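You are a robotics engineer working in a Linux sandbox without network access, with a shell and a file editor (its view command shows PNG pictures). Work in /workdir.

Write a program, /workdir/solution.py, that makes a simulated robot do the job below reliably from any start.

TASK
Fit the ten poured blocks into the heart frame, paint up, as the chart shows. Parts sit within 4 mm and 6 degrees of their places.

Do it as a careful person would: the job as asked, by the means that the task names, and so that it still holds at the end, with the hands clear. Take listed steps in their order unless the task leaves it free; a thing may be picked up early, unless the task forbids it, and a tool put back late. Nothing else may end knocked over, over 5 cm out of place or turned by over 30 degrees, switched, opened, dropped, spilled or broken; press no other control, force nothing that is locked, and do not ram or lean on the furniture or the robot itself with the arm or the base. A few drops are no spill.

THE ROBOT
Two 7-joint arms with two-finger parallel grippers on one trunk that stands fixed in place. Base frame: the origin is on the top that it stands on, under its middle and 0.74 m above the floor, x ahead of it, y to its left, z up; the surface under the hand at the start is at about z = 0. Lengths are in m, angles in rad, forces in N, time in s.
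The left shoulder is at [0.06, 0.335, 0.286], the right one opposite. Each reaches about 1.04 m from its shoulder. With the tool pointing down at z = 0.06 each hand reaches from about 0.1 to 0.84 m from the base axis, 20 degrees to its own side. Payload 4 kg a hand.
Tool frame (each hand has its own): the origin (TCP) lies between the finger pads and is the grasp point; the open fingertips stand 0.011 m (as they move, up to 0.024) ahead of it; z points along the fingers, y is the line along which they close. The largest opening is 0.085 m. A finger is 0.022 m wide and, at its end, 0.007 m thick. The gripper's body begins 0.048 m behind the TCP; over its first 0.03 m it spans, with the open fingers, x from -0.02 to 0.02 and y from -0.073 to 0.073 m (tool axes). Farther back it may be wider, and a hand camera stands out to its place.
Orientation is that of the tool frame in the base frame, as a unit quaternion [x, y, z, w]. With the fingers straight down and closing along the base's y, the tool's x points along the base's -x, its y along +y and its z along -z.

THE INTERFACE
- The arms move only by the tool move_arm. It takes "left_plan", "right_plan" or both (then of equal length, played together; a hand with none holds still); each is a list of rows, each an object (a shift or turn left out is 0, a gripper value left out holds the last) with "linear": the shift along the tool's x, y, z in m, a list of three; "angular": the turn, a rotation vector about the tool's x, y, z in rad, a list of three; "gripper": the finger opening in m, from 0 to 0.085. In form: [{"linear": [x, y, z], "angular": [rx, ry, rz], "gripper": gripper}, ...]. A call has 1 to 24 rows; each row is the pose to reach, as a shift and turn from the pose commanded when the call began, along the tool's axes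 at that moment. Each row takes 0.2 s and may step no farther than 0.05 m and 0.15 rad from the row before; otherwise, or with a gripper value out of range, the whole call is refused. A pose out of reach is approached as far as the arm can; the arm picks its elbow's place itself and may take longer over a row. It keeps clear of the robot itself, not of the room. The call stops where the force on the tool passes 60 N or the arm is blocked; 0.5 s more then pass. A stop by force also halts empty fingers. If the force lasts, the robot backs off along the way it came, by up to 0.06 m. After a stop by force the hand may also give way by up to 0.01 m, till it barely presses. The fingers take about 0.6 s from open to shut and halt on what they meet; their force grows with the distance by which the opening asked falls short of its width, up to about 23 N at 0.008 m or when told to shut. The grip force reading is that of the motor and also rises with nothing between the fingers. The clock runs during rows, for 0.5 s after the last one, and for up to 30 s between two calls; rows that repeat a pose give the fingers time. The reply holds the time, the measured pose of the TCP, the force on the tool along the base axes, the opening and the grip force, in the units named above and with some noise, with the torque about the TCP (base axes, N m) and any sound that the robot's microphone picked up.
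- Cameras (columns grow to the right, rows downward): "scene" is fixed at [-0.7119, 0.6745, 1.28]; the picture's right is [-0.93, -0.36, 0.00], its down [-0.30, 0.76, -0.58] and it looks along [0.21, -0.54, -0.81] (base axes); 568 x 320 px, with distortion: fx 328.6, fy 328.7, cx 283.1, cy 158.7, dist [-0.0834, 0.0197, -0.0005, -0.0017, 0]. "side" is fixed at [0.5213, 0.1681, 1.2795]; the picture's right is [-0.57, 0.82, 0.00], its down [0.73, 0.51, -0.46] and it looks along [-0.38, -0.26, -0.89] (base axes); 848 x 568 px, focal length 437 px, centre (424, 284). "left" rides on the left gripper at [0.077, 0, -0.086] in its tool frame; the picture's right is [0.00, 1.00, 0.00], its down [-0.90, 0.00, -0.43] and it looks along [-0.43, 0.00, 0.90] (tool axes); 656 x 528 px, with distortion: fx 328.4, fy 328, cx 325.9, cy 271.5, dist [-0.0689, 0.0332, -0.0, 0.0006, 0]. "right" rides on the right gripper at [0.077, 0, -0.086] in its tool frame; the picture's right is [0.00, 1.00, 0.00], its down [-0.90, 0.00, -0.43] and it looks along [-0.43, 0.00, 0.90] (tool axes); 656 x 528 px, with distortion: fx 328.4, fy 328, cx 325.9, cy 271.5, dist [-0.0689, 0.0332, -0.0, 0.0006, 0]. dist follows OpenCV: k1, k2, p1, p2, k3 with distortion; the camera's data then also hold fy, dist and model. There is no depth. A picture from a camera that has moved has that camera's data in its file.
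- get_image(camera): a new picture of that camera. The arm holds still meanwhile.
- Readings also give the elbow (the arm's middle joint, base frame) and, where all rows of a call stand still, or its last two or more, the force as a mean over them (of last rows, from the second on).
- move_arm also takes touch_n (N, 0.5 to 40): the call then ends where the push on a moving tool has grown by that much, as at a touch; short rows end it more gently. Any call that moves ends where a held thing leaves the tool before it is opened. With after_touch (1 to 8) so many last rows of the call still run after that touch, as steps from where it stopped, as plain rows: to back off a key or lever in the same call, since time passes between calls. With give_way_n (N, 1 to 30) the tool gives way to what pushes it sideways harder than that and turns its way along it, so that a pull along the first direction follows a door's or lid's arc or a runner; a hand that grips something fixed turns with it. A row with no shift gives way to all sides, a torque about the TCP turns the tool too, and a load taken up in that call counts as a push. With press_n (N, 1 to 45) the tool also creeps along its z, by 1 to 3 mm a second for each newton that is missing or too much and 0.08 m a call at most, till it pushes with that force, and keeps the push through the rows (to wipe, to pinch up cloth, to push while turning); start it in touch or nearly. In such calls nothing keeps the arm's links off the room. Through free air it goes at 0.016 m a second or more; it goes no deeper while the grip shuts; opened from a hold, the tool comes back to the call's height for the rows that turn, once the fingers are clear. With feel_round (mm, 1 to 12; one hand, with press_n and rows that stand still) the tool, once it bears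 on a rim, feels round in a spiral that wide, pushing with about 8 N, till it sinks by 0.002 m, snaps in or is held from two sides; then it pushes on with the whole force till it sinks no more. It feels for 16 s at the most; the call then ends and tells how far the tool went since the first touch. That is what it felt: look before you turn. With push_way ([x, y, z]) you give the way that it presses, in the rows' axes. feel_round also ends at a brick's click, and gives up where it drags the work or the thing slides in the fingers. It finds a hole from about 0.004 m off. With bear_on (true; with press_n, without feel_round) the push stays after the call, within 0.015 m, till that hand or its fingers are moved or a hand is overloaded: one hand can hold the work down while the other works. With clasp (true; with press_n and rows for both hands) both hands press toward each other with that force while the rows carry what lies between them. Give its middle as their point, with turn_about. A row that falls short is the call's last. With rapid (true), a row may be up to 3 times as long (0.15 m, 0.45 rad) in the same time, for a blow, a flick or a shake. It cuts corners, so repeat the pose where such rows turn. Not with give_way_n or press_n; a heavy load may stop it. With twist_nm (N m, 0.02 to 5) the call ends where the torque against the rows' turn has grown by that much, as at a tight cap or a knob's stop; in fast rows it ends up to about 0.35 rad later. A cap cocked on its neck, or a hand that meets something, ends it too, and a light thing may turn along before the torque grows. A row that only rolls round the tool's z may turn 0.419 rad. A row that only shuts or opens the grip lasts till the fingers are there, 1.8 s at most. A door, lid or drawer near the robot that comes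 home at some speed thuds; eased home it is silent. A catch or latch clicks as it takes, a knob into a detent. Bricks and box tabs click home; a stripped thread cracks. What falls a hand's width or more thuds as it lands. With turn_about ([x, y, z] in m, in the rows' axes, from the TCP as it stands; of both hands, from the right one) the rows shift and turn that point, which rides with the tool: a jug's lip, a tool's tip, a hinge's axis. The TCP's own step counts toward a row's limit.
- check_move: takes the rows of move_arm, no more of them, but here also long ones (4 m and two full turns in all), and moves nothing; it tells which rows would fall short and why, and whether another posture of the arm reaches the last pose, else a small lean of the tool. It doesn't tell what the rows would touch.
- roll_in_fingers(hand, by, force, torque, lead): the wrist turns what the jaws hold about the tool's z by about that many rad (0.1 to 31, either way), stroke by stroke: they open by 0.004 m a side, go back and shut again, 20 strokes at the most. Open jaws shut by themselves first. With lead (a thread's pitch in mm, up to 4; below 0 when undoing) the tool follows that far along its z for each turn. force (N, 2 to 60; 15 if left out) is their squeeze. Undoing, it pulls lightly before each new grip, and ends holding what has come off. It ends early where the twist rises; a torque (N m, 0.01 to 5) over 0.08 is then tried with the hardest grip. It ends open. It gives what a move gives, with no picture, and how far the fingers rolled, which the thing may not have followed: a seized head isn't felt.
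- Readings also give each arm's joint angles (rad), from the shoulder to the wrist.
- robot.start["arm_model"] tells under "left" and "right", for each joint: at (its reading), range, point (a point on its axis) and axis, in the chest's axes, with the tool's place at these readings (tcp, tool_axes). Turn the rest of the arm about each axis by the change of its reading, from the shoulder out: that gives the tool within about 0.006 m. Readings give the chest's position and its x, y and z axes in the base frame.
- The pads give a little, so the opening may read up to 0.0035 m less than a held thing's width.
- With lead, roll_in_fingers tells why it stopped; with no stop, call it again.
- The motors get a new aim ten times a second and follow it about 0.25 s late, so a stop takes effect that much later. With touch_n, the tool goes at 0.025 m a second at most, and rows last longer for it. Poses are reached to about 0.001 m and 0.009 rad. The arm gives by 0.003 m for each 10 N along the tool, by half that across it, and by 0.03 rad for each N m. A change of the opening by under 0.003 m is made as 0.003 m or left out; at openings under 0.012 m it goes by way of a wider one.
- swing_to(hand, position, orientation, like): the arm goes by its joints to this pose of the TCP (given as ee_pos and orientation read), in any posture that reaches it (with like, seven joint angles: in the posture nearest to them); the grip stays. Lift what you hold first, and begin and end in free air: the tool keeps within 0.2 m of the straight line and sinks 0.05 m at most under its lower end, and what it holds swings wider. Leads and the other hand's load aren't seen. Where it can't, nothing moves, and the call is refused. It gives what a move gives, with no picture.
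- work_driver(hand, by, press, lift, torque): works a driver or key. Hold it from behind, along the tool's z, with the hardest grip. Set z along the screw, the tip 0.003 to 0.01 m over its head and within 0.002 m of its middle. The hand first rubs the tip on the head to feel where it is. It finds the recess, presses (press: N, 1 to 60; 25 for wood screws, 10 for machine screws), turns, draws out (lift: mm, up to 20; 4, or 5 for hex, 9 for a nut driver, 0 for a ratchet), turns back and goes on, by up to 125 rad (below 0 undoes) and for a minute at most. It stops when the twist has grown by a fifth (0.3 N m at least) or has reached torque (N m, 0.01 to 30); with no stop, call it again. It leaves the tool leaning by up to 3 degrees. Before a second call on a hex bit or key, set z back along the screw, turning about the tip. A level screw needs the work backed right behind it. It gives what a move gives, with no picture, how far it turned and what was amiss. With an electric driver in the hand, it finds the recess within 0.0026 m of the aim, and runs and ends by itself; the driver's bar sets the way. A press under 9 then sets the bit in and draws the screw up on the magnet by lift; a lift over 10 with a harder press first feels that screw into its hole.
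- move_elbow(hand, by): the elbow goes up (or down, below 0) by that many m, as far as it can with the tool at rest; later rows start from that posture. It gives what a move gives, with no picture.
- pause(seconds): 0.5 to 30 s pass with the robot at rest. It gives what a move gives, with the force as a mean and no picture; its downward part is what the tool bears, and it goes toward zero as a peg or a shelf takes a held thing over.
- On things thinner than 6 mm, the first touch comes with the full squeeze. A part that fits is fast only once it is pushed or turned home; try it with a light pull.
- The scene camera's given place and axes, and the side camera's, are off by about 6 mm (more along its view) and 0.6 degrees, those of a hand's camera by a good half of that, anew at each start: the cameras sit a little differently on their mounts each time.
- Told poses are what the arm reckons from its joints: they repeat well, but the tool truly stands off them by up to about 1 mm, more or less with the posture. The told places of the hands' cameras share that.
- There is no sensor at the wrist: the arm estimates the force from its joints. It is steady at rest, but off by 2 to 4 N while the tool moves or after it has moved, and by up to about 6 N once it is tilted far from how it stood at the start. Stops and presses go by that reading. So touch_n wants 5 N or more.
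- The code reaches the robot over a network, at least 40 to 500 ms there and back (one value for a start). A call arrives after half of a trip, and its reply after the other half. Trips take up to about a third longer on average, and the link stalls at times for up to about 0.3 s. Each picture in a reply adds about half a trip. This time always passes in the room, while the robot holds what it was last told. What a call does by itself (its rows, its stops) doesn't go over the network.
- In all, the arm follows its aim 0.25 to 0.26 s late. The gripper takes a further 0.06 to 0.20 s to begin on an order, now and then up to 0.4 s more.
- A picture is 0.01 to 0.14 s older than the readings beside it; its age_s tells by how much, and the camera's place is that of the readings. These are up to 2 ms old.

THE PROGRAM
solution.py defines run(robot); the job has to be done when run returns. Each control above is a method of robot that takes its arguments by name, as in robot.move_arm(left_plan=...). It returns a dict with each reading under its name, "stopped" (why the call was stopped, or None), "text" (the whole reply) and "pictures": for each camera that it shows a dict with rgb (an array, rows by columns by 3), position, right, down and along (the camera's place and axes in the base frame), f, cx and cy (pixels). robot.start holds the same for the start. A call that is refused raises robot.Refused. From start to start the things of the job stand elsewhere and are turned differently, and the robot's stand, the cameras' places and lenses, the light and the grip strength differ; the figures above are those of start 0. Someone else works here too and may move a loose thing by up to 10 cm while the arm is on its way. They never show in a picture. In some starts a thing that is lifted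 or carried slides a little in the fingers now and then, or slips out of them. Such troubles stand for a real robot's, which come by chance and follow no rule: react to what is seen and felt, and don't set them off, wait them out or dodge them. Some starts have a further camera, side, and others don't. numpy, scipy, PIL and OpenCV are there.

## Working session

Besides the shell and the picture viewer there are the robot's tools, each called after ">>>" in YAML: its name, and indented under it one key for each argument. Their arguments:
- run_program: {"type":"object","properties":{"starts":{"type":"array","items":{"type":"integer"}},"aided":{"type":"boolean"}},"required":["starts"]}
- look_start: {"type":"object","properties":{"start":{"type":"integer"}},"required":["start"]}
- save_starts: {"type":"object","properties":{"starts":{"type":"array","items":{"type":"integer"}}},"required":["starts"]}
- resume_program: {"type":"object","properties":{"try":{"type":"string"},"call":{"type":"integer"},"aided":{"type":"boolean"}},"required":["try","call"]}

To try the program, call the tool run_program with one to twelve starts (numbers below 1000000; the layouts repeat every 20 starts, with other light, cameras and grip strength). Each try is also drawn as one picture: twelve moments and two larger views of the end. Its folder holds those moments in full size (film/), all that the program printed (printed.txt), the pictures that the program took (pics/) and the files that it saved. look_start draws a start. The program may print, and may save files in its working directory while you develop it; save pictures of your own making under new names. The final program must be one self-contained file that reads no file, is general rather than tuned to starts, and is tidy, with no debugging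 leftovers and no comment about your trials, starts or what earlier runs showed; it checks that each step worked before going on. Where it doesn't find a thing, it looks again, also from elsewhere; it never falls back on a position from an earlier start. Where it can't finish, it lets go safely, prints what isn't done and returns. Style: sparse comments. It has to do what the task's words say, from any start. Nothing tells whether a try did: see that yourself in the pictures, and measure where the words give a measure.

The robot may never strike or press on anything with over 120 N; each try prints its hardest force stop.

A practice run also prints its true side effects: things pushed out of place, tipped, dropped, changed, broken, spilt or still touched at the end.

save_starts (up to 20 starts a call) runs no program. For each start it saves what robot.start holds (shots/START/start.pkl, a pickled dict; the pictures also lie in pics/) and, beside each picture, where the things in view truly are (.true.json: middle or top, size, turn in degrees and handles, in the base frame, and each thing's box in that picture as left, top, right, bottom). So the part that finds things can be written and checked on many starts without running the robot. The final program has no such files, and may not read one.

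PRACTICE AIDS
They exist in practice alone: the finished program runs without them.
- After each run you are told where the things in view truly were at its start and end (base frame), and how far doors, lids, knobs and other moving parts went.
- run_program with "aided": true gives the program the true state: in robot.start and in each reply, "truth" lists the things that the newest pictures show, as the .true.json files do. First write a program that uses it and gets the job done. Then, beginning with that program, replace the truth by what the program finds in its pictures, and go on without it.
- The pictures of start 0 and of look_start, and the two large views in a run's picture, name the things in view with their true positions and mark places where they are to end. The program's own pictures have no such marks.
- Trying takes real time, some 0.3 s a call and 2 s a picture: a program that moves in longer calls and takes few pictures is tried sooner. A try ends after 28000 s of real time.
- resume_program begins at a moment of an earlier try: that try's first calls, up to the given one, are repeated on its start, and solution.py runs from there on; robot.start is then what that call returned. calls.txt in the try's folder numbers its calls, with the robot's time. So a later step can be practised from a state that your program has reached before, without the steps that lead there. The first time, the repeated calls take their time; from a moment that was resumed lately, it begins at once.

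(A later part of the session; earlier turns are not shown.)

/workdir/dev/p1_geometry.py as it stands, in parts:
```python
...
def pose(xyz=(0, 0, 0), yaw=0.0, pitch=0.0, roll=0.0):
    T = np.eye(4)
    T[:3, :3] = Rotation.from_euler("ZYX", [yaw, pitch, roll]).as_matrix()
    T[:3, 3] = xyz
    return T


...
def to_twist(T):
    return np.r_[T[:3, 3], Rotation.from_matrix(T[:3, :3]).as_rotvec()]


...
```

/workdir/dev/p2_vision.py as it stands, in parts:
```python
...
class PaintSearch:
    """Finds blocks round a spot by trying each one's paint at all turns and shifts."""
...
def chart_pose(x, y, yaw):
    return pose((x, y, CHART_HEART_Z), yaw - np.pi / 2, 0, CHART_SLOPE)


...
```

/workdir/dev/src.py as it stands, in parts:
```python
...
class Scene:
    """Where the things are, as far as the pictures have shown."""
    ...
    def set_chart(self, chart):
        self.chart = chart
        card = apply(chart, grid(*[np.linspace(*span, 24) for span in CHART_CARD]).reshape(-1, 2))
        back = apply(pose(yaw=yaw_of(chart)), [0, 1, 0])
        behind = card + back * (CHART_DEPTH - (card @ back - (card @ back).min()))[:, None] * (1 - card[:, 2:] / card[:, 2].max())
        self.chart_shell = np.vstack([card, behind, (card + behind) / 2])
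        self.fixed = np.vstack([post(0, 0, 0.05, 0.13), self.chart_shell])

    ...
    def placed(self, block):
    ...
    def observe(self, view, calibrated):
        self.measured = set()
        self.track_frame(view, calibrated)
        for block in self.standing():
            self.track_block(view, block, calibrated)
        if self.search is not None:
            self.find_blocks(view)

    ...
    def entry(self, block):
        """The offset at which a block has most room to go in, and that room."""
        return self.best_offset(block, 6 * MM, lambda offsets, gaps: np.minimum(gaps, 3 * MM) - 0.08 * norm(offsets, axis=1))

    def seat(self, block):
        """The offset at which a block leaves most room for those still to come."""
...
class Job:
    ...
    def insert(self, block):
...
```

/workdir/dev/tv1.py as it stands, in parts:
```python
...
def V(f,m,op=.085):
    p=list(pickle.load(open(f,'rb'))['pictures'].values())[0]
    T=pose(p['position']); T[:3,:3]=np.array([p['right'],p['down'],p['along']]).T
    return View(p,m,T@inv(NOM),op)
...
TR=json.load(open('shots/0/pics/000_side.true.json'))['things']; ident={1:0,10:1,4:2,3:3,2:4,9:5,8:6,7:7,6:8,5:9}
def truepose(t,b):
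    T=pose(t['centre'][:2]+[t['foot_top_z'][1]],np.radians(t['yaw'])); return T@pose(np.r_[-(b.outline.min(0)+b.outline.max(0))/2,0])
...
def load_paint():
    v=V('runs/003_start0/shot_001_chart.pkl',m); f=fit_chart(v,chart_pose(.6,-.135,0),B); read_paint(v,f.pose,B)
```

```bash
                raise Setback("the move was cut short")
        raise Setback("the block could not be lined up")

    def insert(self, block):
        arm, scene = self.arm, self.scene
        for _ in range(3):
            goal = self.line_up(block)
            above = arm.stance
            arm.follow([raised(goal, above[2] - goal[2] - 2 * MM), raised(goal, 1.2 * MM)], 0.002, touch_n=6)
            self.look(arm)
            if scene.frame_seen and arm.stance[2] < self.aim(block, (0, 0))[2] + 3.5 * MM:
                break
            arm.follow([raised(arm.stance, above[2] - arm.stance[2])], 0.008)
        else:
            raise Setback("the block does not go in")
        seat = arm.unwound(self.aim(block, scene.seat(block)), arm.roll(arm.stance))
        arm.follow([raised(seat, 1.0 * MM), raised(seat, -0.5 * MM)], 0.0015, touch_n=10)
        self.release()
        if not scene.placed(block):
            raise Setback("the block is not in its place")

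    def advance(self, block):
        """Brings a block into the frame, or to a spot from where that can be done."""
        if block.pose is None:
            self.find_block(block)
        for grasp, goal, spot in self.plans(block):
            self.use(grasp.arm)
            if not grasp.arm.calibrated:
                return self.calibrate(grasp.arm)
            if self.feasible(block, grasp, goal):
                self.pick(block, grasp)
                return self.insert(block) if spot is None else self.set_down(block, spot)
        raise Setback("no grasp reaches the block")

    def recover(self):
        """Leaves the hand empty and in free air, with whatever it held standing on the table."""
        arm, scene, block = self.arm, self.scene, self.scene.held
        for attempt in range(3):
            arm.grip(0.0 if scene.held else max(arm.opening, 44 * MM))
            if scene.held and arm.opening < 0.015:
                scene.held = block.pose = None
                arm.grip(OPEN)
            if not scene.held:
                break
            try:
                arm.follow([self.carrying(arm.stance, block, self.held)], 0.01)
                spots = self.free_spots(arm, block, self.held, arm.stance)
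                for spot, _ in itertools.islice(spots, 5 * attempt, 5 * attempt + 1):
                    self.set_down(block, spot)
            except Setback:
                continue
        if scene.held:
            arm.follow([raised(arm.stance, block.height - arm.stance[2] - 0.01)], 0.002, touch_n=6)
            self.release()
        arm.follow([raised(arm.stance, max(0.15 - arm.stance[2], 0))], 0.02)
        self.look(arm)

    def next_block(self):
        """The chart's order is low, medium, tall; a strip is filled from the lobes down."""
        left = [b for b in self.scene.blocks if not self.scene.placed(b)]
        ready = [b for k, b in enumerate(left) if b.height == left[0].height and all(a.strip != b.strip for a in left[:k])]

        def effort(block):
            plans = [] if block.pose is None else self.direct_plans(block, self.scene.resting(block, block.pose))
            return plans[0][0].cost if plans else 10

        return min(ready, key=effort, default=None)

    def confirm(self):
        """Measures all blocks anew from above; one that is not seen in its place counts as lost."""
        scene, seen = self.scene, set()
        arm = self.arm if self.arm.calibrated else None
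        for roll in (None, 1.6, -1.6):
            self.look_at(scene.frame[:3, 3], 0.17, roll, arm)
            seen |= scene.measured
            if len(seen) == len(scene.blocks):
                break
        for block in set(scene.blocks) - seen:
            block.pose = None
        return all(scene.placed(block) for block in scene.blocks)

    def work(self):
        self.survey()
        if self.scene.frame is None:
            self.find_frame()
        for _ in range(45):
            block = self.next_block()
            try:
                if block is not None:
                    self.advance(block)
                elif self.confirm():
                    return
            except Setback as setback:
                print(f"{block.name if block else 'last check'}: {setback}")
                self.recover()

    def withdraw(self):
        for arm in self.arms:
            arm.follow([raised(arm.stance, max(0.3 - arm.stance[2], 0))], 0.03)


def run(robot):
    job = Job(robot)
    try:
        job.work()
    except (Setback, robot.Refused) as reason:
        print("Stopped:", reason)
    job.withdraw()
    left = [b.name for b in job.scene.blocks if job.scene.frame is None or not job.scene.placed(b)]
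    print("Not done: " + ", ".join(left) if left else "All ten blocks are in their places.")
E
sed -i 's/^from scipy.optimize import least_squares/from scipy.optimize import least_squares\nfrom scipy.spatial import cKDTree/' dev/p1_geometry.py
cat > dev/tail.py <<'E'


# ---- dev logging ----
import time as _time, pickle as _pickle, traceback as _tb
np.set_printoptions(linewidth=220, suppress=True, precision=2)
_S = dict(t=0, pic=0, call=0)
def _tw(T): return to_twist(T) * 1000
def _st(s): return '(%.1f %.1f %.1f | %.3f %.3f)' % (s[0]*1e3, s[1]*1e3, s[2]*1e3, s[3], s[4])
class _Robot:
    def __init__(s, r): s.r = r; s.start = r.start; s.Refused = r.Refused
    def move_arm(s, **k):
        o = s.r.move_arm(**k); _S['t'] = o['t']; _S['last'] = o; _S['call'] += 1
        if o['stopped'] or 'sound' in o['text'].lower() or 'heard' in o['text'].lower(): print('   STOP', o['stopped'], '|', [l for l in o['text'].split('\n') if not l.startswith(('left_', 'right_', 'chest', 't:'))])
        return o
    def check_move(s, **k):
        _S['call'] += 1
        try: o = s.r.check_move(**k)
        except s.r.Refused as e: print('   check refused', e); raise
        if 'fall short' in o['text']: print('   check', o['text'][:330])
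        return o
    def get_image(s, **k):
        _S['pic'] += 1; _S['call'] += 1
        return s.r.get_image(**k)
def _wrap(cls, name, after=None, before=None):
    f = getattr(cls, name)
    def g(self, *a, **k):
        if before: before(self, *a, **k)
        r = f(self, *a, **k)
        if after: after(self, r, *a, **k)
        return r
    setattr(cls, name, g)
def _follow(a, r, st, *x, **k):
    o = _S['last']
    print('  c%d t%.0f %s ->' % (_S['call'], _S['t'], a.name[0]), _st(st[-1]), 'err', (a.stance - st[-1]) * 1000, 'F', o[a.name + '_ft_force'], 'w%.1f' % (a.opening * 1e3), 'q3,7', o[a.name + '_joint angles'][2], o[a.name + '_joint angles'][6], '' if r else 'FAILED')
_wrap(Arm, 'follow', _follow)
_wrap(Arm, 'grip', lambda a, r, o: print('  c%d grip %.1f -> %.1f' % (_S['call'], o * 1e3, a.opening * 1e3)))
def _obs(s, r, view, cal):
    F = s.frame
    print('  pic%d frame' % _S['pic'], None if F is None else '%s (%.1f %.1f %.1f %.3f)' % (s.frame_seen, *F[:3, 3] * 1e3, yaw_of(F)), 'fit', _S.pop('ff', None), 'missing', [k for k, b in enumerate(s.blocks) if b.pose is None], 'measured', sorted(s.blocks.index(b) for b in s.measured), 'strangers', [(round(x[0], 2), round(x[1], 2)) for x in np.array(s.strangers).tolist()], 'low', _S.pop('low', ''))
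_wrap(Scene, 'observe', _obs)
_ff = fit_frame
def fit_frame(*a, **k):
    f = _ff(*a, **k); _S.setdefault('ff', '%.2f/%.2f' % (f.score, f.seen)); return f
_fp = fit_paint
def fit_paint(view, block, *a, **k):
    f = _fp(view, block, *a, **k)
    if f.seen > .4 and f.score < .9: _S['low'] = _S.get('low', '') + ' %d:%.2f/%.2f' % ([p[0] for p in PIECES].index(block.name), f.score, f.seen)
    _S['fp'] = f
    return f
_fm = fit_mount
def fit_mount(s):
    m, e = _fm(s); print('  mount', _tw(m), 'err %.2f' % (e * 1e3)); return m, e
_fc = fit_chart
def fit_chart(*a):
    f = _fc(*a); print('  chart %.2f/%.2f' % (f.score, f.seen), f.pose[:3, 3] * 1e3); return f
_sc = search_chart
def search_chart(v):
    f = _sc(v); print('  search chart %.2f' % f[0], f[1][:3, 3] * 1e3, '%.2f' % (yaw_of(f[1]) + np.pi / 2)); return f
def _held(j, r, view):
    flip = 1 if j.held[0, 1] < 0 else -1
    print('  held %.2f/%.2f' % (_S['fp'].score, _S['fp'].seen), _tw(grasp_pose(flip, 0, 0, GRIP_DEPTH) @ j.held))
_wrap(Job, 'measure_held', _held)
_wrap(Job, 'advance', before=lambda j, b: print('== c%d t%.0f block' % (_S['call'], _S['t']), j.scene.blocks.index(b), b.name, None if b.pose is None else b.pose[:3, 3] * 1e3))
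_wrap(Job, 'feasible', lambda j, r, b, g, goal: print('  plan', g.arm.name, 'cost %.2f' % g.cost, _st(g.stance), _st(goal), r))
_wrap(Job, 'recover', before=lambda j: print('  RECOVER'))
_wrap(Scene, 'entry', lambda s, r, b: print('  entry', r[0] * 1e3, 'room %.2f' % (r[1] * 1e3), 'now', _tw(inv(s.frame @ b.home) @ b.pose)))
_wrap(Scene, 'seat', lambda s, r, b: print('  seat', r * 1e3, 'now', _tw(inv(s.frame @ b.home) @ b.pose)))
def _offs(j, *a):
    s = j.scene
    print('  in frame:', ' '.join('%d(%.1f %.1f %.1f %.1f°)' % (s.blocks.index(b), *(o := inv(s.frame @ b.home) @ b.pose)[:3, 3] * 1e3, np.degrees(yaw_of(o))) for b in s.in_frame()))
_wrap(Job, 'release', _offs); _wrap(Job, 'confirm', _offs)
_wrap(Job, 'survey', lambda j, r: _pickle.dump([b.paint for b in j.scene.blocks], open('paint.pkl', 'wb')))
_run = run
def run(robot):
    t = _time.time(); c = _time.process_time()
    try: _run(_Robot(robot))
    except Exception: print(_tb.format_exc())
    print('robot time %.0f real %.0f cpu %.0f pics %d' % (_S['t'], _time.time() - t, _time.process_time() - c, _S['pic']))
E
cat > dev/build.sh <<'E'
#!/bin/bash
cd /workdir; cat dev/p[0-9]_*.py > dev/src.py
if [ "$1" = dev ]; then cat dev/src.py dev/tail.py > solution.py; fi
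if [ "$1" = final ]; then cp dev/src.py solution.py; fi
E
cp solution.py dev/explore005.py; dev/build.sh dev; python3 -c "import solution"; python3 -m pyflakes dev/src.py 2>&1 | head
```

```text
python3.13: No module named pyflakes
```

```bash
cd /workdir; cat > dev/t.py <<'E'
import sys; sys.path.insert(0,'dev')
import tv1
from tv1 import *
load_paint()
S=Scene()
for a,b in zip(S.blocks,B): a.paint=b.paint
S.set_chart(chart_pose(.598,-.139,0)); t=time.time(); S.search=PaintSearch(S.blocks); print(time.time()-t)
v0=V('runs/003_start0/shot_000_chart.pkl',np.eye(4)); t=time.time()
S.observe(v0,False); print(time.time()-t, S.frame_seen, S.strangers)
for k,i in ident.items():
    b=S.blocks[i]; print(i, None if b.pose is None else to_twist(inv(truepose(TR[k],b))@b.pose)*1000)
t=time.time()
for b in S.blocks: b.pose=None
for b in S.blocks:
    e=S.entry(b); s=S.seat(b); b.pose=S.frame@pose((*s,0))@b.home; print(b.name,e[0]*1000,round(e[1]*1000,2),s*1000,S.placed(b))
print(time.time()-t)
E
python3 dev/t.py
```

```text
0.14413142204284668
1.8005964756011963 True [array([ 0.22, -0.54,  0.03]), array([ 0.22, -0.51,  0.03])]
0 [  0.64   1.85  -0.76  -5.02  -0.1  -10.58]
1 [ -1.65   5.89  -0.06   9.63  -5.53 -13.5 ]
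2 [  2.55   1.76   0.8    6.72  -5.35 -12.66]
3 [ 1.53  0.39 -0.28  4.53  3.43 -6.89]
4 None
5 [-2.04  0.06 -0.54  2.53 -2.98 -9.52]
6 [ 1.69 -3.52  0.76 -6.13  1.45 -4.35]
7 [-0.3  -2.07  0.79  0.22  1.38 -8.26]
8 [ 1.95  3.05  1.35 19.34 -1.98  3.07]
9 None
left low block [ 3.75 -1.  ] 3.04 [-0.88  0.  ] True
right low block [-3.75 -1.  ] 3.04 [0.88 0.  ] True
upper left medium block [ 1.5  -2.75] 3.08 [-1.38  0.5 ] True
middle left medium block [ 1.5 -1. ] 3.08 [-1.38  1.  ] True
lower left medium block [ 6.75 -4.25] 2.87 [-1.38  0.12] True
upper right medium block [-1.5  -2.75] 3.08 [1.38 0.5 ] True
middle right medium block [-1.5  -3.25] 3.05 [1.38 1.  ] True
lower right medium block [-7. -5.] 2.51 [1.38 0.12] True
upper tall block [ 0.  -1.5] 2.07 [0. 1.] True
lower tall block [0.   0.25] 1.28 [0. 0.] True
0.7579936981201172
```

>>> run_program:
  starts: [0]

```text
start 0: the program ran to its end; ended at 384 s after 271 calls; force stops 0; side effects: none; picture: runs/006_start0/film.png
truly, at the start (base frame, m): heart frame middle [0.368, -0.21, 0.015], turned -89.0 degrees; low poured block middle [0.455, -0.499, 0.01], turned 166.0 degrees; medium poured block middle [0.221, 0.171, 0.016], turned -110.0 degrees; medium poured block middle [0.374, -0.555, 0.016], turned -150.0 degrees; medium poured block middle [0.367, -0.036, 0.016], turned 33.0 degrees; tall poured block middle [0.22, -0.533, 0.021], turned 31.0 degrees; tall poured block middle [0.253, 0.0, 0.021], turned 22.0 degrees; medium poured block middle [0.198, -0.219, 0.016], turned -139.0 degrees; medium poured block middle [0.46, -0.012, 0.016], turned 109.0 degrees; medium poured block middle [0.3, -0.466, 0.016], turned 18.0 degrees; low poured block middle [0.546, 0.095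, 0.01], turned -70.0 degrees; heart chart middle [0.631, -0.199, 0.133], turned -90.0 degrees
truly, at the end (base frame, m): heart frame middle [0.368, -0.21, 0.015], turned -89.0 degrees; low poured block middle [0.392, -0.137, 0.03], turned -89.0 degrees; medium poured block middle [0.339, -0.174, 0.036], turned -89.0 degrees; medium poured block middle [0.39, -0.174, 0.036], turned -89.0 degrees; medium poured block middle [0.427, -0.172, 0.036], turned -89.0 degrees; tall poured block middle [0.22, -0.533, 0.021], turned 31.0 degrees; tall poured block middle [0.253, 0.0, 0.021], turned 22.0 degrees; medium poured block middle [0.198, -0.219, 0.016], turned -139.0 degrees; medium poured block middle [0.46, -0.012, 0.016], turned 109.0 degrees; medium poured block middle [0.413, -0.4, 0.016], turned -90.0 degrees; low poured block middle [0.394, -0.282, 0.03], turned -89.0 degrees; heart chart middle [0.631, -0.199, 0.133], turned -90.0 degrees; steel stopper middle [0.411, -0.756, 0.04], turned -90.0 degrees; steel stopper middle [0.475, -0.756, 0.04], turned -90.0 degrees
 t364 r -> (416.3 -400.4 150.1 | -3.150 0.020) err [0. 0. 0. 0. 0.] F [-0.7, 0.2, -1.7] w56.2 q3,7 -0.182 0.108 
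  pic87 frame True (367.4 -209.9 29.1 -1.565) fit 0.70/0.30 missing [] measured [1, 4, 5] strangers [] low 
== c254 t364 block 0 left low block [ 398.43 -139.17   43.35]
left low block: no grasp reaches the block
  RECOVER
  c255 grip 56.2 -> 56.2
  c256 t368 r -> (416.3 -400.3 150.1 | -3.150 0.020) err [0. 0. 0. 0. 0.] F [-0.7, 0.5, -1.8] w56.2 q3,7 -0.182 0.108 
  pic88 frame True (367.4 -209.9 29.1 -1.565) fit 0.65/0.30 missing [] measured [1, 4, 5] strangers [] low 
== c257 t368 block 0 left low block [ 398.39 -139.14   43.32]
left low block: no grasp reaches the block
  RECOVER
  c258 grip 56.2 -> 56.2
  c259 t371 r -> (416.3 -400.3 150.1 | -3.150 0.020) err [0. 0. 0. 0. 0.] F [-0.7, 0.4, -1.9] w56.2 q3,7 -0.182 0.108 
  pic89 frame True (367.4 -209.9 29.1 -1.565) fit 0.65/0.30 missing [] measured [1, 4, 5] strangers [] low 
== c260 t371 block 0 left low block [ 398.39 -139.15   43.32]
left low block: no grasp reaches the block
  RECOVER
  c261 grip 56.2 -> 56.2
  c262 t374 r -> (416.3 -400.3 150.1 | -3.150 0.020) err [0. 0. 0. 0. 0.] F [-0.7, 0.4, -1.8] w56.2 q3,7 -0.182 0.108 
  pic90 frame True (367.4 -209.9 29.1 -1.565) fit 0.65/0.30 missing [] measured [1, 4, 5] strangers [] low 
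== c263 t374 block 0 left low block [ 398.4  -139.12   43.35]
left low block: no grasp reaches the block
  RECOVER
  c264 grip 56.2 -> 56.2
  c265 t378 r -> (416.3 -400.3 150.1 | -3.150 0.020) err [0. 0. 0. 0. 0.] F [-0.7, 0.3, -1.8] w56.2 q3,7 -0.182 0.108 
  pic91 frame True (367.4 -209.9 29.1 -1.565) fit 0.66/0.30 missing [] measured [1, 4, 5] strangers [] low 
== c266 t378 block 0 left low block [ 398.39 -139.13   43.31]
left low block: no grasp reaches the block
  RECOVER
  c267 grip 56.2 -> 56.2
  c268 t381 r -> (416.3 -400.3 150.1 | -3.150 0.020) err [ 0.  -0.1  0.   0.   0. ] F [-0.6, 0.3, -1.7] w56.2 q3,7 -0.182 0.108 
  pic92 frame True (367.4 -209.9 29.1 -1.565) fit 0.68/0.30 missing [] measured [1, 4, 5] strangers [] low 
  c270 t382 l -> (241.3 560.1 359.4 | 2.048 -0.001) err [ 0.4  -0.4   0.1  -1.71 -2.74] F [-0.3, -0.3, 0.0] w85.1 q3,7 0.173 1.984 
  c271 t384 r -> (416.3 -400.4 300.0 | -3.150 0.020) err [0.3 0.1 0.  2.  2. ] F [0.7, 0.7, -0.5] w56.2 q3,7 -0.187 0.166 
Not done: left low block, upper right medium block, middle right medium block, lower right medium block, upper tall block, lower tall block
robot time 384 real 422 cpu 37 pics 92
```

```bash
cd /workdir; head -150 runs/006_start0/printed.txt | cut -c1-210
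```

```text
  c1 t2 l -> (340.0 240.0 400.0 | 0.150 -0.500) err [-1.    0.1   0.    0.18 -4.72] F [1.4, -2.8, -2.0] w85.1 q3,7 -0.494 2.712 
  c3 t5 l -> (280.0 250.0 400.0 | 0.150 0.200) err [0.6  0.5  0.7  2.67 3.12] F [1.8, -1.2, -0.6] w85.1 q3,7 -0.398 2.779 
  c5 t8 r -> (340.0 -240.0 400.0 | -0.150 -0.500) err [-1.    0.4  -0.5   1.54 -0.75] F [0.6, -1.2, -0.5] w85.1 q3,7 -0.599 2.958 
  c7 t11 r -> (280.0 -250.0 400.0 | -0.150 0.200) err [ 0.8  -0.4   0.6  -1.02 -1.13] F [-1.0, -0.5, 1.1] w85.1 q3,7 -0.593 2.794 
  search chart 0.21 [ 598. -128.  127.] 0.09
  search chart 0.09 [452.  50. 127.] 0.06
  search chart 0.31 [ 596. -140.  127.] -0.01
  search chart 0.12 [ 592. -142.  127.] 0.09
  c9 t17 l -> (240.0 560.0 360.0 | 2.050 0.000) err [ 1.3   0.1  -0.6  -1.8  -1.34] F [-0.3, -0.7, -0.2] w85.1 q3,7 0.171 1.986 
  c10 t20 r -> (531.0 -139.0 292.0 | -0.015 -0.550) err [-0.21  0.83 -0.5  -1.77  3.29] F [-0.1, -1.1, -0.6] w85.1 q3,7 -0.642 2.058 
  search chart 0.33 [ 596. -138.  127.] -0.04
  chart 0.98/0.98 [ 596.14 -139.01  130.87]
  chart 0.98/0.98 [ 596.14 -139.01  130.87]
  pic5 frame None fit 0.14/0.64 missing [0, 2, 3, 4, 5, 7, 8, 9] measured [] strangers [(0.38, -0.02)] low  5:0.37/1.00 3:0.41/0.99 6:0.51/1.00 5:0.56/1.00 9:0.20/1.00 2:0.51/1.00 3:0.40/1.00 9:0.25/1.00 3:0.28
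  pic5 frame True (366.0 -208.7 23.9 -1.562) fit 1.00/0.58 missing [0, 3, 5, 7, 9] measured [] strangers [(0.2, -0.19)] low  3:0.48/1.00 9:0.14/1.00 3:0.42/1.00 9:0.23/1.00 8:0.44/0.87 3:0.31/1.00 9:0.16/1.00 5
  pic5 frame True (365.9 -208.4 33.1 -1.565) fit 0.98/0.64 missing [5, 7, 9] measured [] strangers [(0.3, -0.46), (0.2, -0.19)] low  3:0.38/0.46 3:0.45/1.00 5:0.45/1.00 9:0.25/1.00 5:0.54/1.00 9:0.25/1.00 9:0.2
  pic5 frame True (367.2 -209.9 32.5 -1.567) fit 0.94/0.99 missing [] measured [] strangers [] low  9:0.37/1.00 9:0.18/1.00 7:0.44/1.00 5:0.36/1.00 5:0.75/1.00 5:0.68/1.00 9:0.49/1.00 5:0.89/1.00
== c11 t20 block 1 right low block [555.61  99.48  18.15]
  c12 t28 r -> (367.2 -209.9 220.0 | -0.868 0.000) err [ 0.48 -0.68 -0.1  -1.22 -0.13] F [0.2, 0.3, 1.1] w85.1 q3,7 -0.578 1.763 
  pic6 frame True (367.1 -210.6 32.5 -1.566) fit 0.97/1.00 missing [] measured [] strangers [] low 
  c14 t33 r -> (367.1 -210.6 150.0 | -2.770 0.000) err [-0.38  0.13 -0.3   2.18 -3.93] F [-0.5, -1.3, 0.4] w85.1 q3,7 -0.185 -0.079 
  pic7 frame True (365.1 -210.2 32.4 -1.566) fit 0.97/1.00 missing [] measured [] strangers [] low 
  c16 t38 r -> (365.1 -210.2 190.0 | -4.666 0.000) err [-0.83 -0.46  0.7  -3.47 -1.38] F [0.7, -1.3, 0.8] w85.1 q3,7 0.169 -1.847 
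  pic8 frame True (366.4 -208.5 32.4 -1.566) fit 0.96/0.95 missing [] measured [] strangers [] low 
  mount [ 0.53 -3.12  2.47 -2.19 -1.83 -1.05] err 0.07
  pic9 frame True (366.4 -209.7 29.1 -1.566) fit 1.00/0.99 missing [] measured [7] strangers [] low 
== c18 t38 block 1 right low block [555.61  99.48  18.15]
  plan right cost 0.13 (555.6 99.5 34.3 | -2.805 0.000) (395.8 -280.9 54.3 | -3.137 -0.001) True
  c20 t44 r -> (555.6 99.5 79.3 | -2.805 0.000) err [-0.21  1.32 -0.56  4.87 -0.68] F [0.7, -1.0, 0.2] w56.2 q3,7 -0.267 -0.496 
  pic10 frame False (366.4 -209.7 29.1 -1.566) fit 0.00/0.00 missing [] measured [1] strangers [] low 
  c22 t47 r -> (547.9 96.4 34.3 | -2.801 0.000) err [ 0.15 -0.45 -0.56 -0.94 -0.68] F [0.5, -1.8, 1.5] w55.9 q3,7 -0.255 -0.511 
  c23 grip 0.0 -> 35.3
  c24 t50 r -> (548.1 95.9 83.3 | -2.802 -0.001) err [-0.8   0.3  -0.1  -0.01 -1.69] F [-1.1, 0.0, -0.5] w35.3 q3,7 -0.26 -0.501 
  held 0.99/0.96 [-0.91  0.85  0.73 -0.84 -9.11  2.1 ]
  pic11 frame False (366.4 -209.7 29.1 -1.566) fit 0.68/0.08 missing [] measured [] strangers [] low 
  entry [-3.75 -1.  ] room 3.04 now [-377.49  153.71   29.89   -0.36  -12.99  336.87]
   STOP stopped in row 20 (right hand): the held thing left the tool; the commanded pose is now the measured one | ["right joints allow a turn about the tool's z of: [4.189, -4.363]", 'stopped in row 20 (right 
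  c26 t56 r -> (394.0 -278.1 82.7 | -3.139 0.001) err [1.34 0.41 1.11 3.36 3.18] F [0.7, -0.5, 0.2] w0.8 q3,7 -0.201 -0.318 FAILED
right low block: the move was cut short
  RECOVER
  c27 grip 0.0 -> 0.0
  c28 grip 56.0 -> 56.6
  c29 t60 r -> (395.2 -277.5 150.0 | -3.136 0.004) err [-0.1  -0.5   0.6   0.    1.99] F [0.0, -1.0, -0.5] w56.6 q3,7 -0.244 -0.255 
  pic12 frame True (366.7 -209.5 28.8 -1.566) fit 0.93/0.86 missing [] measured [5] strangers [] low  1:0.16/0.96
== c30 t60 block 1 right low block [ 385.92 -271.37   39.66]
  plan right cost 0.19 (385.9 -271.4 54.1 | -3.178 0.000) (396.1 -280.7 54.1 | -3.137 0.000) True
  c32 t64 r -> (385.9 -271.4 99.1 | -3.178 0.000) err [-0.12 -0.15 -0.21 -1.09 -8.13] F [-0.3, -0.9, 1.3] w56.6 q3,7 -0.202 -0.36 
  pic13 frame True (366.5 -209.7 29.1 -1.566) fit 0.93/0.67 missing [] measured [1, 5, 7] strangers [] low 
  c34 t67 r -> (385.9 -271.6 54.4 | -3.178 0.000) err [ 0.48  0.38 -0.29 -1.9   3.67] F [-1.5, -1.6, 1.6] w56.6 q3,7 -0.145 -0.412 
  c35 grip 0.0 -> 35.3
  c36 t70 r -> (386.5 -271.2 83.7 | -3.180 0.008) err [-0.1  -0.4  -0.23  1.98 -4.15] F [-1.0, -0.8, 0.0] w35.3 q3,7 -0.187 -0.372 
  held 0.97/0.97 [ -0.39  -0.56  -0.02 -11.14   2.14   2.43]
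  pic14 frame True (366.4 -209.5 28.7 -1.566) fit 0.96/0.56 missing [] measured [5] strangers [] low 
  entry [-3.75 -1.  ] room 3.04 now [ -9.68  -9.81  29.42  -7.52   7.12 -38.69]
  c38 t72 r -> (395.2 -277.4 83.3 | -3.139 0.011) err [-0.37  0.13 -0.02 -4.72  2.86] F [0.5, 0.5, 0.8] w35.3 q3,7 -0.188 -0.335 
  held 0.98/0.98 [-0.04 -0.73  0.15 -7.27  8.22  3.6 ]
  pic15 frame True (366.5 -209.7 28.9 -1.565) fit 0.94/0.51 missing [] measured [5] strangers [] low 
  entry [-3.75 -1.  ] room 3.04 now [-3.6  -1.68 29.18  5.95  7.15 -4.02]
  c40 t74 r -> (395.6 -277.2 67.1 | -3.139 0.007) err [ 0.5   0.3   0.18  3.93 -1.3 ] F [0.5, -0.4, -0.2] w35.3 q3,7 -0.171 -0.346 
  held 0.98/0.97 [-0.53 -0.37  0.67 -6.58 10.14  3.98]
  pic16 frame True (366.8 -209.4 29.2 -1.566) fit 0.78/0.42 missing [] measured [5] strangers [] low 
  entry [-3.75 -1.  ] room 3.04 now [-4.25 -0.32 13.51 -1.55  3.61  4.71]
  c42 t77 r -> (395.4 -277.5 55.0 | -3.140 0.007) err [ 0.07 -0.62 -0.39 -3.34 -2.6 ] F [0.9, -0.7, -0.5] w35.3 q3,7 -0.164 -0.344 
  held 0.98/0.98 [-0.04 -0.75  0.15 -7.7  10.95  3.48]
  pic17 frame True (366.5 -209.7 28.8 -1.566) fit 0.77/0.37 missing [] measured [] strangers [] low 
  seat [0.88 0.  ] now [-2.93 -1.04  0.72 -3.31 14.9  -3.02]
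  c44 t79 r -> (396.5 -281.8 53.4 | -3.140 0.008) err [0.8  0.14 1.22 4.9  0.28] F [0.8, -0.6, 3.3] w35.3 q3,7 -0.161 -0.337 
  c45 grip 56.0 -> 55.9
  c46 t82 r -> (397.0 -281.7 65.3 | -3.136 0.008) err [-0.5  0.2  0.6  0.   2. ] F [0.5, -1.9, 1.4] w55.9 q3,7 -0.173 -0.328 
  c47 t83 r -> (396.5 -281.5 110.9 | -3.136 0.010) err [-0.2 -0.1  0.5  2.   2. ] F [-0.7, -0.7, 0.6] w55.9 q3,7 -0.215 -0.286 
  pic18 frame True (366.5 -209.6 29.0 -1.566) fit 0.94/0.66 missing [] measured [1, 7] strangers [] low 
  in frame: 1(0.6 0.4 -0.0 0.1°)
== c48 t83 block 0 left low block [ 452.71 -507.12   19.46]
  plan right cost 0.28 (452.7 -507.1 34.3 | -4.972 0.000) (395.2 -138.0 54.2 | -3.137 -0.001) True
  c50 t89 r -> (452.7 -507.1 79.3 | -4.972 0.000) err [-0.61 -0.78 -1.46 -6.8  -4.02] F [0.8, -0.4, 0.2] w55.9 q3,7 0.281 -1.168 
  pic19 frame False (366.5 -209.6 29.0 -1.566) fit 0.00/0.01 missing [] measured [0, 3] strangers [] low 
  c52 t92 r -> (452.7 -502.3 34.3 | -4.968 0.000) err [0.02 0.62 0.04 2.17 5.25] F [-0.3, -1.9, 0.7] w55.9 q3,7 0.248 -1.145 
  c53 grip 0.0 -> 35.3
  c54 t96 r -> (452.7 -501.6 83.6 | -4.966 0.005) err [-0.2  -0.1  -0.35 -1.57 -2.95] F [-0.6, -0.1, -0.1] w35.3 q3,7 0.295 -1.178 
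  held 0.96/0.96 [ 0.99 -3.03  0.02 18.62 -6.94 -1.12]
  pic20 frame False (366.5 -209.6 29.0 -1.566) fit 0.00/0.07 missing [] measured [3, 5] strangers [] low 
  entry [ 3.75 -1.  ] room 3.04 now [  360.82    55.16    28.73     1.7    -27.62 -1832.12]
  c56 t101 r -> (397.5 -140.8 83.3 | -3.135 -0.019) err [-0.84 -0.54 -0.5   1.82  4.61] F [0.0, -1.8, 0.4] w35.3 q3,7 -0.201 -0.654 
  held 0.94/0.98 [-0.07 -5.29 -0.89 14.64 -2.29 -4.03]
  pic21 frame True (365.5 -209.7 28.9 -1.567) fit 0.90/0.42 missing [] measured [2, 6] strangers [] low  1:0.68/0.86
  entry [ 3.75 -1.  ] room 3.04 now [ 3.19 -3.16 27.91  1.01 -3.13  0.37]
  c58 t103 r -> (398.9 -141.9 67.9 | -3.134 -0.015) err [ 0.34  0.12  0.32  0.32 -1.36] F [-1.2, -0.5, 1.0] w35.3 q3,7 -0.19 -0.658 
  held 0.94/0.98 [ 0.07 -4.88 -0.57 17.74 -1.16 -5.27]
  pic22 frame True (365.8 -209.7 29.1 -1.565) fit 0.91/0.39 missing [] measured [1, 2] strangers [] low  1:0.90/0.57
  entry [ 3.75 -1.  ] room 3.04 now [ 3.78 -0.41 13.42  2.3   0.13 -2.81]
  c60 t106 r -> (398.6 -141.8 56.0 | -3.131 -0.018) err [-0.53 -0.43 -0.38 -2.83  1.74] F [-0.3, -0.4, 0.3] w35.3 q3,7 -0.18 -0.665 
  held 0.94/0.98 [-0.43 -5.08 -0.84 16.37 -0.62 -5.04]
  pic23 frame True (365.5 -209.3 28.9 -1.566) fit 0.89/0.34 missing [] measured [2] strangers [] low 
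  seat [-0.88  0.  ] now [ 4.05 -1.41  0.85  1.49  1.18 -2.25]
  c62 t109 r -> (399.5 -137.3 54.2 | -3.131 -0.016) err [0.01 0.05 0.96 3.73 0.36] F [0.0, -2.7, 0.9] w35.3 q3,7 -0.18 -0.668 
  c63 grip 56.0 -> 55.9
  c64 t111 r -> (399.3 -137.0 66.0 | -3.128 -0.016) err [ 0.9 -0.1  0.5  0.   0. ] F [-0.9, -0.9, -0.2] w55.9 q3,7 -0.187 -0.661 
  c65 t112 r -> (400.2 -137.1 111.5 | -3.128 -0.016) err [-0.2   0.2   0.8   0.07 -1.94] F [-1.4, -0.4, -0.4] w55.9 q3,7 -0.222 -0.623 
  pic24 frame True (365.5 -209.6 29.2 -1.566) fit 0.90/0.56 missing [] measured [0, 1, 2, 6] strangers [] low 
  in frame: 0(-1.0 0.1 0.3 0.4°) 1(0.6 0.7 0.4 -0.1°)
== c66 t112 block 2 upper left medium block [362.45 -30.76  30.71]
  plan right cost 0.32 (362.4 -30.8 45.3 | -1.003 0.000) (429.1 -173.6 65.4 | -3.136 -0.001) True
  c68 t118 r -> (362.4 -30.8 90.3 | -1.003 0.000) err [ 0.35 -0.74 -1.26  1.87  1.75] F [1.0, -1.2, 0.2] w55.9 q3,7 -0.754 0.77 
  pic25 frame True (365.6 -210.2 28.8 -1.568) fit 0.97/0.30 missing [] measured [0, 2, 6, 8] strangers [] low 
  c70 t121 r -> (362.9 -31.6 45.3 | -1.004 0.000) err [-0.66  0.31  0.04  0.31  1.75] F [-0.3, -1.0, 0.0] w55.9 q3,7 -0.675 0.707 
  c71 grip 0.0 -> 35.3
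  c72 t124 r -> (362.4 -31.1 94.4 | -1.003 -0.006) err [-0.4  -0.3  -0.67 -0.01  0.96] F [0.2, 0.3, -0.9] w35.3 q3,7 -0.75 0.773 
  held 0.93/0.95 [ -0.99  -0.04  -0.5   -3.21  -3.08 -11.64]
  pic26 frame True (365.6 -210.2 28.6 -1.567) fit 0.92/0.35 missing [] measured [6, 8] strangers [] low 
  entry [ 1.5  -2.75] room 3.08 now [-142.48  -67.39   28.27   -3.69  -10.44 2122.77]
  c74 t129 r -> (426.4 -176.7 94.8 | -3.126 0.003) err [-0.21 -0.45 -0.91 -3.5   0.81] F [-0.1, -1.1, 1.3] w35.3 q3,7 -0.209 -0.536 
  held 0.94/0.96 [ -0.36  -3.13  -1.08  -7.86  -7.07 -10.57]
  pic27 frame True (365.7 -209.2 28.9 -1.566) fit 0.92/0.49 missing [] measured [1] strangers [] low 
  entry [ 1.5  -2.75] room 3.08 now [ 3.58 -6.08 27.66 -3.81 -0.52 -3.53]
  c76 t131 r -> (429.5 -175.0 90.2 | -3.126 0.008) err [ 0.44  0.31  0.89 -1.51 -1.91] F [-0.8, 0.0, 1.2] w35.3 q3,7 -0.199 -0.552 
  held 0.93/0.96 [ -0.12  -3.23  -1.83 -14.03 -10.39 -13.17]
  pic28 frame True (365.8 -209.6 28.8 -1.566) fit 0.93/0.47 missing [] measured [1] strangers [] low 
  entry [ 1.5  -2.75] room 3.08 now [  1.1   -2.49  24.12  -8.96 -11.51  -3.74]
  c78 t135 r -> (429.5 -175.1 68.2 | -3.124 0.014) err [-0.54 -0.15 -0.5   4.35  5.92] F [0.7, -1.2, 0.2] w35.3 q3,7 -0.182 -0.56 
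  held 0.92/0.97 [  0.16  -3.86  -1.98 -22.45 -12.68 -14.31]
  pic29 frame True (365.6 -209.6 29.0 -1.566) fit 0.91/0.44 missing [] measured [1] strangers [] low 
  seat [-1.5  0.5] now [ 1.9  -3.61  0.39 -3.23 -9.62  2.53]
  c80 t137 r -> (433.1 -171.9 66.8 | -3.122 0.023) err [ -1.15  -0.64   0.28   4.78 -12.54] F [-3.5, -1.4, 1.2] w35.3 q3,7 -0.182 -0.56 
  c81 grip 56.0 -> 56.2
  c82 t140 r -> (433.8 -171.8 79.1 | -3.126 0.020) err [-0.7   0.    0.4   0.08  1.94] F [-0.5, 0.0, -2.1] w56.2 q3,7 -0.178 -0.572 
  c83 t141 r -> (433.1 -171.8 124.5 | -3.126 0.022) err [ 0.2 -0.2  0.5  0.   2. ] F [0.9, 0.6, 1.7] w56.2 q3,7 -0.202 -0.541 
  pic30 frame True (365.8 -209.3 28.9 -1.566) fit 0.91/0.53 missing [] measured [0, 1, 2, 6] strangers [] low  7:0.77/1.00
  in frame: 0(-1.1 0.1 0.0 0.7°) 1(0.6 0.9 0.4 0.1°) 2(-1.2 0.1 -0.2 0.2°)
== c84 t141 block 3 middle left medium block [ 372.96 -553.59   31.22]
  plan right cost 0.16 (373.0 -553.6 45.3 | -4.197 0.000) (386.2 -173.5 65.1 | -3.137 0.000) True
  c86 t146 r -> (373.0 -553.6 90.3 | -4.197 0.000) err [ 1.24  0.29 -1.26  1.47 -4.46] F [0.3, -0.6, -0.1] w56.2 q3,7 0.08 -0.367 
  pic31 frame False (365.8 -209.3 28.9 -1.566) fit 0.00/0.00 missing [] measured [3, 5] strangers [] low 
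  c88 t149 r -> (373.0 -554.2 45.3 | -4.198 0.000) err [-0.23  0.76 -0.26  2.41 -4.46] F [0.5, -0.4, 0.5] w56.2 q3,7 0.068 -0.347 
  c89 grip 0.0 -> 35.3
  c90 t153 r -> (372.7 -553.6 103.1 | -4.196 -0.004) err [-0.4   0.1  -0.62  0.    0.  ] F [-0.4, -0.6, 1.9] w35.3 q3,7 0.089 -0.361 
  held 0.95/0.93 [  1.25   0.21  -0.12  -5.45  -0.71 -11.62]
  pic32 frame False (365.8 -209.3 28.9 -1.566) fit 0.00/0.03 missing [] measured [5] strangers [] low 
  entry [ 1.5 -1.5] room 3.03 now [  380.68   -16.73    37.28    -9.76     4.05 -1070.81]
  c92 t158 r -> (384.4 -173.7 103.1 | -3.125 0.005) err [ 0.59 -0.46 -1.62  1.62  2.51] F [-0.7, -1.2, 0.0] w35.3 q3,7 -0.215 -0.604 
  held 0.95/0.96 [  0.21  -1.3   -0.86 -10.89   1.16 -16.4 ]
  pic33 frame True (366.0 -209.9 29.1 -1.567) fit 0.91/0.50 missing [] measured [0, 1, 2] strangers [] low 
  entry [ 2.25 -1.25] room 3.12 now [ 0.38 -2.63 35.25 -3.03 -2.96 -2.16]
  c94 t160 r -> (386.3 -176.1 101.3 | -3.121 0.011) err [ 0.35  0.32 -0.02 -4.13 -2.92] F [-1.7, -0.1, -0.3] w35.3 q3,7 -0.215 -0.597 
  held 0.95/0.96 [ -0.17  -1.04  -0.88  -8.72   2.69 -14.09]
  pic34 frame True (366.3 -209.7 29.0 -1.567) fit 0.93/0.49 missing [] measured [0, 1, 2] strangers [] low 
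  entry [ 2.5 -1. ] room 3.04 now [ 1.8  -0.97 35.17 -0.67 -1.2  -2.33]
  c96 t165 r -> (386.7 -176.6 67.3 | -3.123 0.009) err [-0.27 -0.23 -0.53 -2.39  1.38] F [0.1, -0.4, 0.5] w35.3 q3,7 -0.187 -0.611 
  held 0.95/0.96 [ -0.05  -1.44  -0.88  -8.71   2.56 -14.65]
  pic35 frame True (366.0 -209.7 29.1 -1.566) fit 0.96/0.43 missing [] measured [1, 2] strangers [] low  0:0.36/0.66 8:0.25/0.61
  seat [-0.5   0.88] now [ 2.67 -1.39  0.59  2.18 12.77 -3.09]
```

View /workdir/runs/006_start0/film.png

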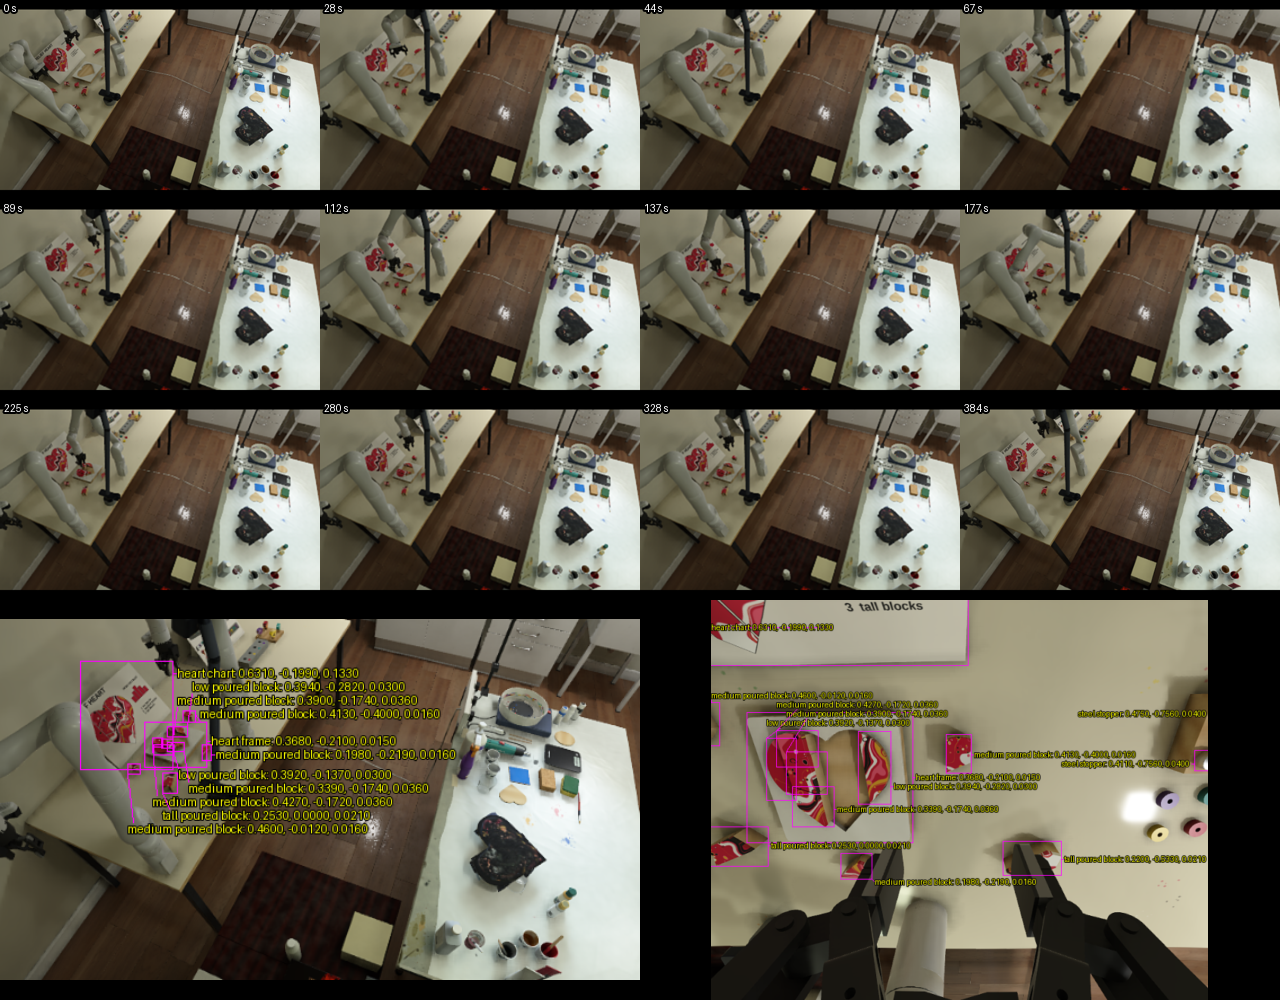

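```bash
cd /workdir; sed -n 151,235p runs/006_start0/printed.txt | cut -c1-200 | grep -v "^  c.* -> (" ; ls runs/006_start0/pics | head -20; cat runs/006_start0/pics/010_right.json
```

```text
  c99 grip 56.0 -> 56.2
  pic36 frame True (366.3 -209.4 28.8 -1.567) fit 0.94/0.59 missing [] measured [0, 1, 2, 3, 6, 7] strangers [] low 
  in frame: 0(-1.1 0.3 1.0 0.9°) 1(0.5 0.8 0.6 0.1°) 2(-1.8 0.4 -0.3 0.6°) 3(-0.3 1.3 -0.1 0.6°)
== c102 t172 block 4 lower left medium block [231.87 170.36  30.03]
  plan right cost 0.05 (231.9 170.4 45.3 | -3.480 0.000) (348.1 -173.8 65.0 | -3.138 0.000) True
  pic37 frame False (366.3 -209.4 28.8 -1.567) fit 0.00/0.00 missing [] measured [4] strangers [] low 
  c107 grip 0.0 -> 35.3
  held 0.97/0.97 [  0.02   0.99  -1.01 -21.82 -14.51 -12.98]
  pic38 frame False (366.3 -209.4 28.8 -1.567) fit 0.00/0.00 missing [] measured [] strangers [] low 
  entry [ 6.25 -3.5 ] room 2.98 now [-341.99 -116.85   37.51  -24.55  -15.82 -373.04]
  held 0.97/0.96 [ -0.96   0.14  -1.75 -24.8  -15.58 -13.67]
  pic39 frame True (365.9 -209.7 28.8 -1.567) fit 0.97/0.35 missing [] measured [0, 1, 2, 3, 8] strangers [] low 
  entry [ 6.25 -3.5 ] room 3.04 now [  5.01  -4.72  36.66  -3.34 -14.37   0.02]
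  held 0.96/0.97 [ -0.28   0.1   -1.25 -27.55 -16.2  -12.56]
  pic40 frame True (366.0 -210.1 29.1 -1.567) fit 0.98/0.35 missing [] measured [0, 1, 2, 3, 8] strangers [] low 
  entry [ 6.25 -3.5 ] room 3.04 now [  6.27  -3.51  34.58  -6.16 -14.9   -0.81]
  held 0.97/0.96 [ -0.5    0.37  -1.37 -23.45 -16.36 -10.73]
  pic41 frame True (365.9 -210.1 29.1 -1.566) fit 0.97/0.28 missing [] measured [0, 1, 2, 3] strangers [] low 
  seat [-1.  0.] now [  6.16  -2.89   1.64   8.71 -21.39   0.04]
  c117 grip 56.0 -> 56.2
  pic42 frame True (365.9 -209.9 29.0 -1.566) fit 0.97/0.58 missing [] measured [0, 1, 2, 3, 4, 7] strangers [] low 
  in frame: 0(-1.1 0.3 1.7 0.6°) 1(0.4 0.8 0.6 0.1°) 2(-1.8 0.6 -0.0 0.7°) 3(-0.2 1.7 0.2 0.7°) 4(-1.1 1.3 -0.1 0.1°)
== c120 t202 block 5 upper right medium block [ 296.95 -459.67   31.19]
  plan right cost 0.78 (296.9 -459.7 45.3 | -1.270 0.000) (427.2 -245.3 65.3 | -3.137 0.000) True
  pic43 frame False (365.9 -209.9 29.0 -1.566) fit 0.00/0.00 missing [] measured [5] strangers [] low 
  c125 grip 0.0 -> 35.7
  held 0.97/0.93 [ -1.52   1.16  -0.05  -6.5  -12.99 -15.55]
  pic44 frame False (365.9 -209.9 29.0 -1.566) fit 0.00/0.01 missing [] measured [] strangers [] low  9:0.08/0.45
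  entry [-2. -3.] room 3.07 now [ 215.1  -133.13   38.52    9.81  -19.13 1857.31]
  held 0.92/0.97 [  0.22  -2.15  -1.46 -32.81 -13.24  -7.8 ]
  pic45 frame True (366.3 -209.6 29.0 -1.566) fit 0.95/0.47 missing [] measured [0, 2, 3, 7] strangers [] low  0:0.82/0.59 7:0.81/0.70
  entry [-2. -3.] room 3.07 now [ -0.13  -7.13  36.04 -27.52 -17.81  11.66]
  held 0.91/0.97 [ -0.2   -2.75  -2.5  -38.5  -15.16  -5.91]
  pic46 frame True (366.2 -209.3 28.9 -1.566) fit 0.93/0.45 missing [] measured [2] strangers [] low  0:0.35/0.58
  entry [-2. -3.] room 3.07 now [-1.59 -2.76 24.05 -8.84 -8.89 -2.57]
   STOP stopped in row 13 (right hand): the force on the tool changed by as much as was asked; the commanded pose now lies on the row's line, as far along as the tool got | ["right joints allow a turn
  held 0.86/0.98 [  0.03  -3.66  -3.09 -55.89 -16.34   0.9 ]
  pic47 frame True (366.2 -209.5 29.0 -1.566) fit 0.85/0.43 missing [] measured [2] strangers [] low  5:0.86/0.98 0:0.40/0.55
  entry [-2. -3.] room 3.07 now [ -2.01  -3.73   3.68 -10.17 -21.92  -0.51]
  held 0.90/0.97 [ -0.45  -2.99  -2.95 -44.78 -18.37  -0.22]
  pic48 frame True (366.2 -209.3 28.7 -1.566) fit 0.97/0.46 missing [] measured [2] strangers [] low  5:0.90/0.97 0:0.80/0.53 7:0.66/0.49
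  entry [-2. -3.] room 3.07 now [ -2.09  -3.06  38.7    2.41 -12.95   0.97]
  held 0.87/0.97 [ -0.32  -3.14  -3.13 -55.26 -19.84   1.72]
  pic49 frame True (366.3 -209.3 28.8 -1.566) fit 0.93/0.45 missing [] measured [2] strangers [] low  5:0.87/0.97 0:0.34/0.58
  entry [-2. -3.] room 3.07 now [ -1.04  -2.9   23.64  -3.95 -24.35   2.55]
   STOP stopped in row 13 (right hand): the force on the tool changed by as much as was asked; the commanded pose now lies on the row's line, as far along as the tool got | ["right joints allow a turn
  held 0.85/0.98 [ -0.08  -3.94  -3.85 -62.66 -21.13   3.27]
  pic50 frame True (366.1 -209.5 28.9 -1.566) fit 0.83/0.44 missing [] measured [2] strangers [] low  5:0.85/0.98 0:0.37/0.55
  entry [-2. -3.] room 3.07 now [ -2.19  -2.95   3.92  -7.07 -23.21   3.44]
  held 0.89/0.98 [ -0.01  -3.89  -3.87 -58.99 -22.03   3.31]
  pic51 frame True (366.1 -209.3 28.7 -1.566) fit 0.94/0.45 missing [] measured [2, 8] strangers [] low  5:0.89/0.98 0:0.75/0.50 8:0.84/0.41
  entry [-2. -3.] room 3.07 now [ -1.82  -2.54  38.8    0.4  -14.65   2.  ]
upper right medium block: the block is not seen in the fingers
  RECOVER
  c146 grip 0.0 -> 35.3
  held 0.93/0.98 [ -0.59  -1.87  -4.7  -23.05 -18.44   4.59]
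  pic53 frame False (366.1 -209.3 28.7 -1.566) fit 0.66/0.19 missing [] measured [] strangers [] low  5:0.84/0.98 5:0.84/0.98 5:0.84/0.98 5:0.84/0.98 5:0.84/0.98 5:0.84/0.98 5:0.84/0.98 5:0.84/0.98 5:
000_left.json
000_left.png
000_right.json
000_right.png
000_scene.json
000_scene.png
000_side.json
000_side.png
002_left.json
002_left.png
004_left.json
004_left.png
007_right.json
007_right.png
010_right.json
010_right.png
014_right.json
014_right.png
017_right.json
017_right.png
{"position": [0.2219, -0.2415, 0.5014], "right": [0.1506, 0.9886, 0.0011], "down": [0.9588, -0.1463, 0.2433], "along": [0.2408, -0.0356, -0.97], "f": 328.4, "cx": 325.9, "cy": 271.5, "fy": 328.0, "dist": [-0.0689, 0.0332, -0.0, 0.0006, 0], "model": "radial", "age_s": 0.101}
```

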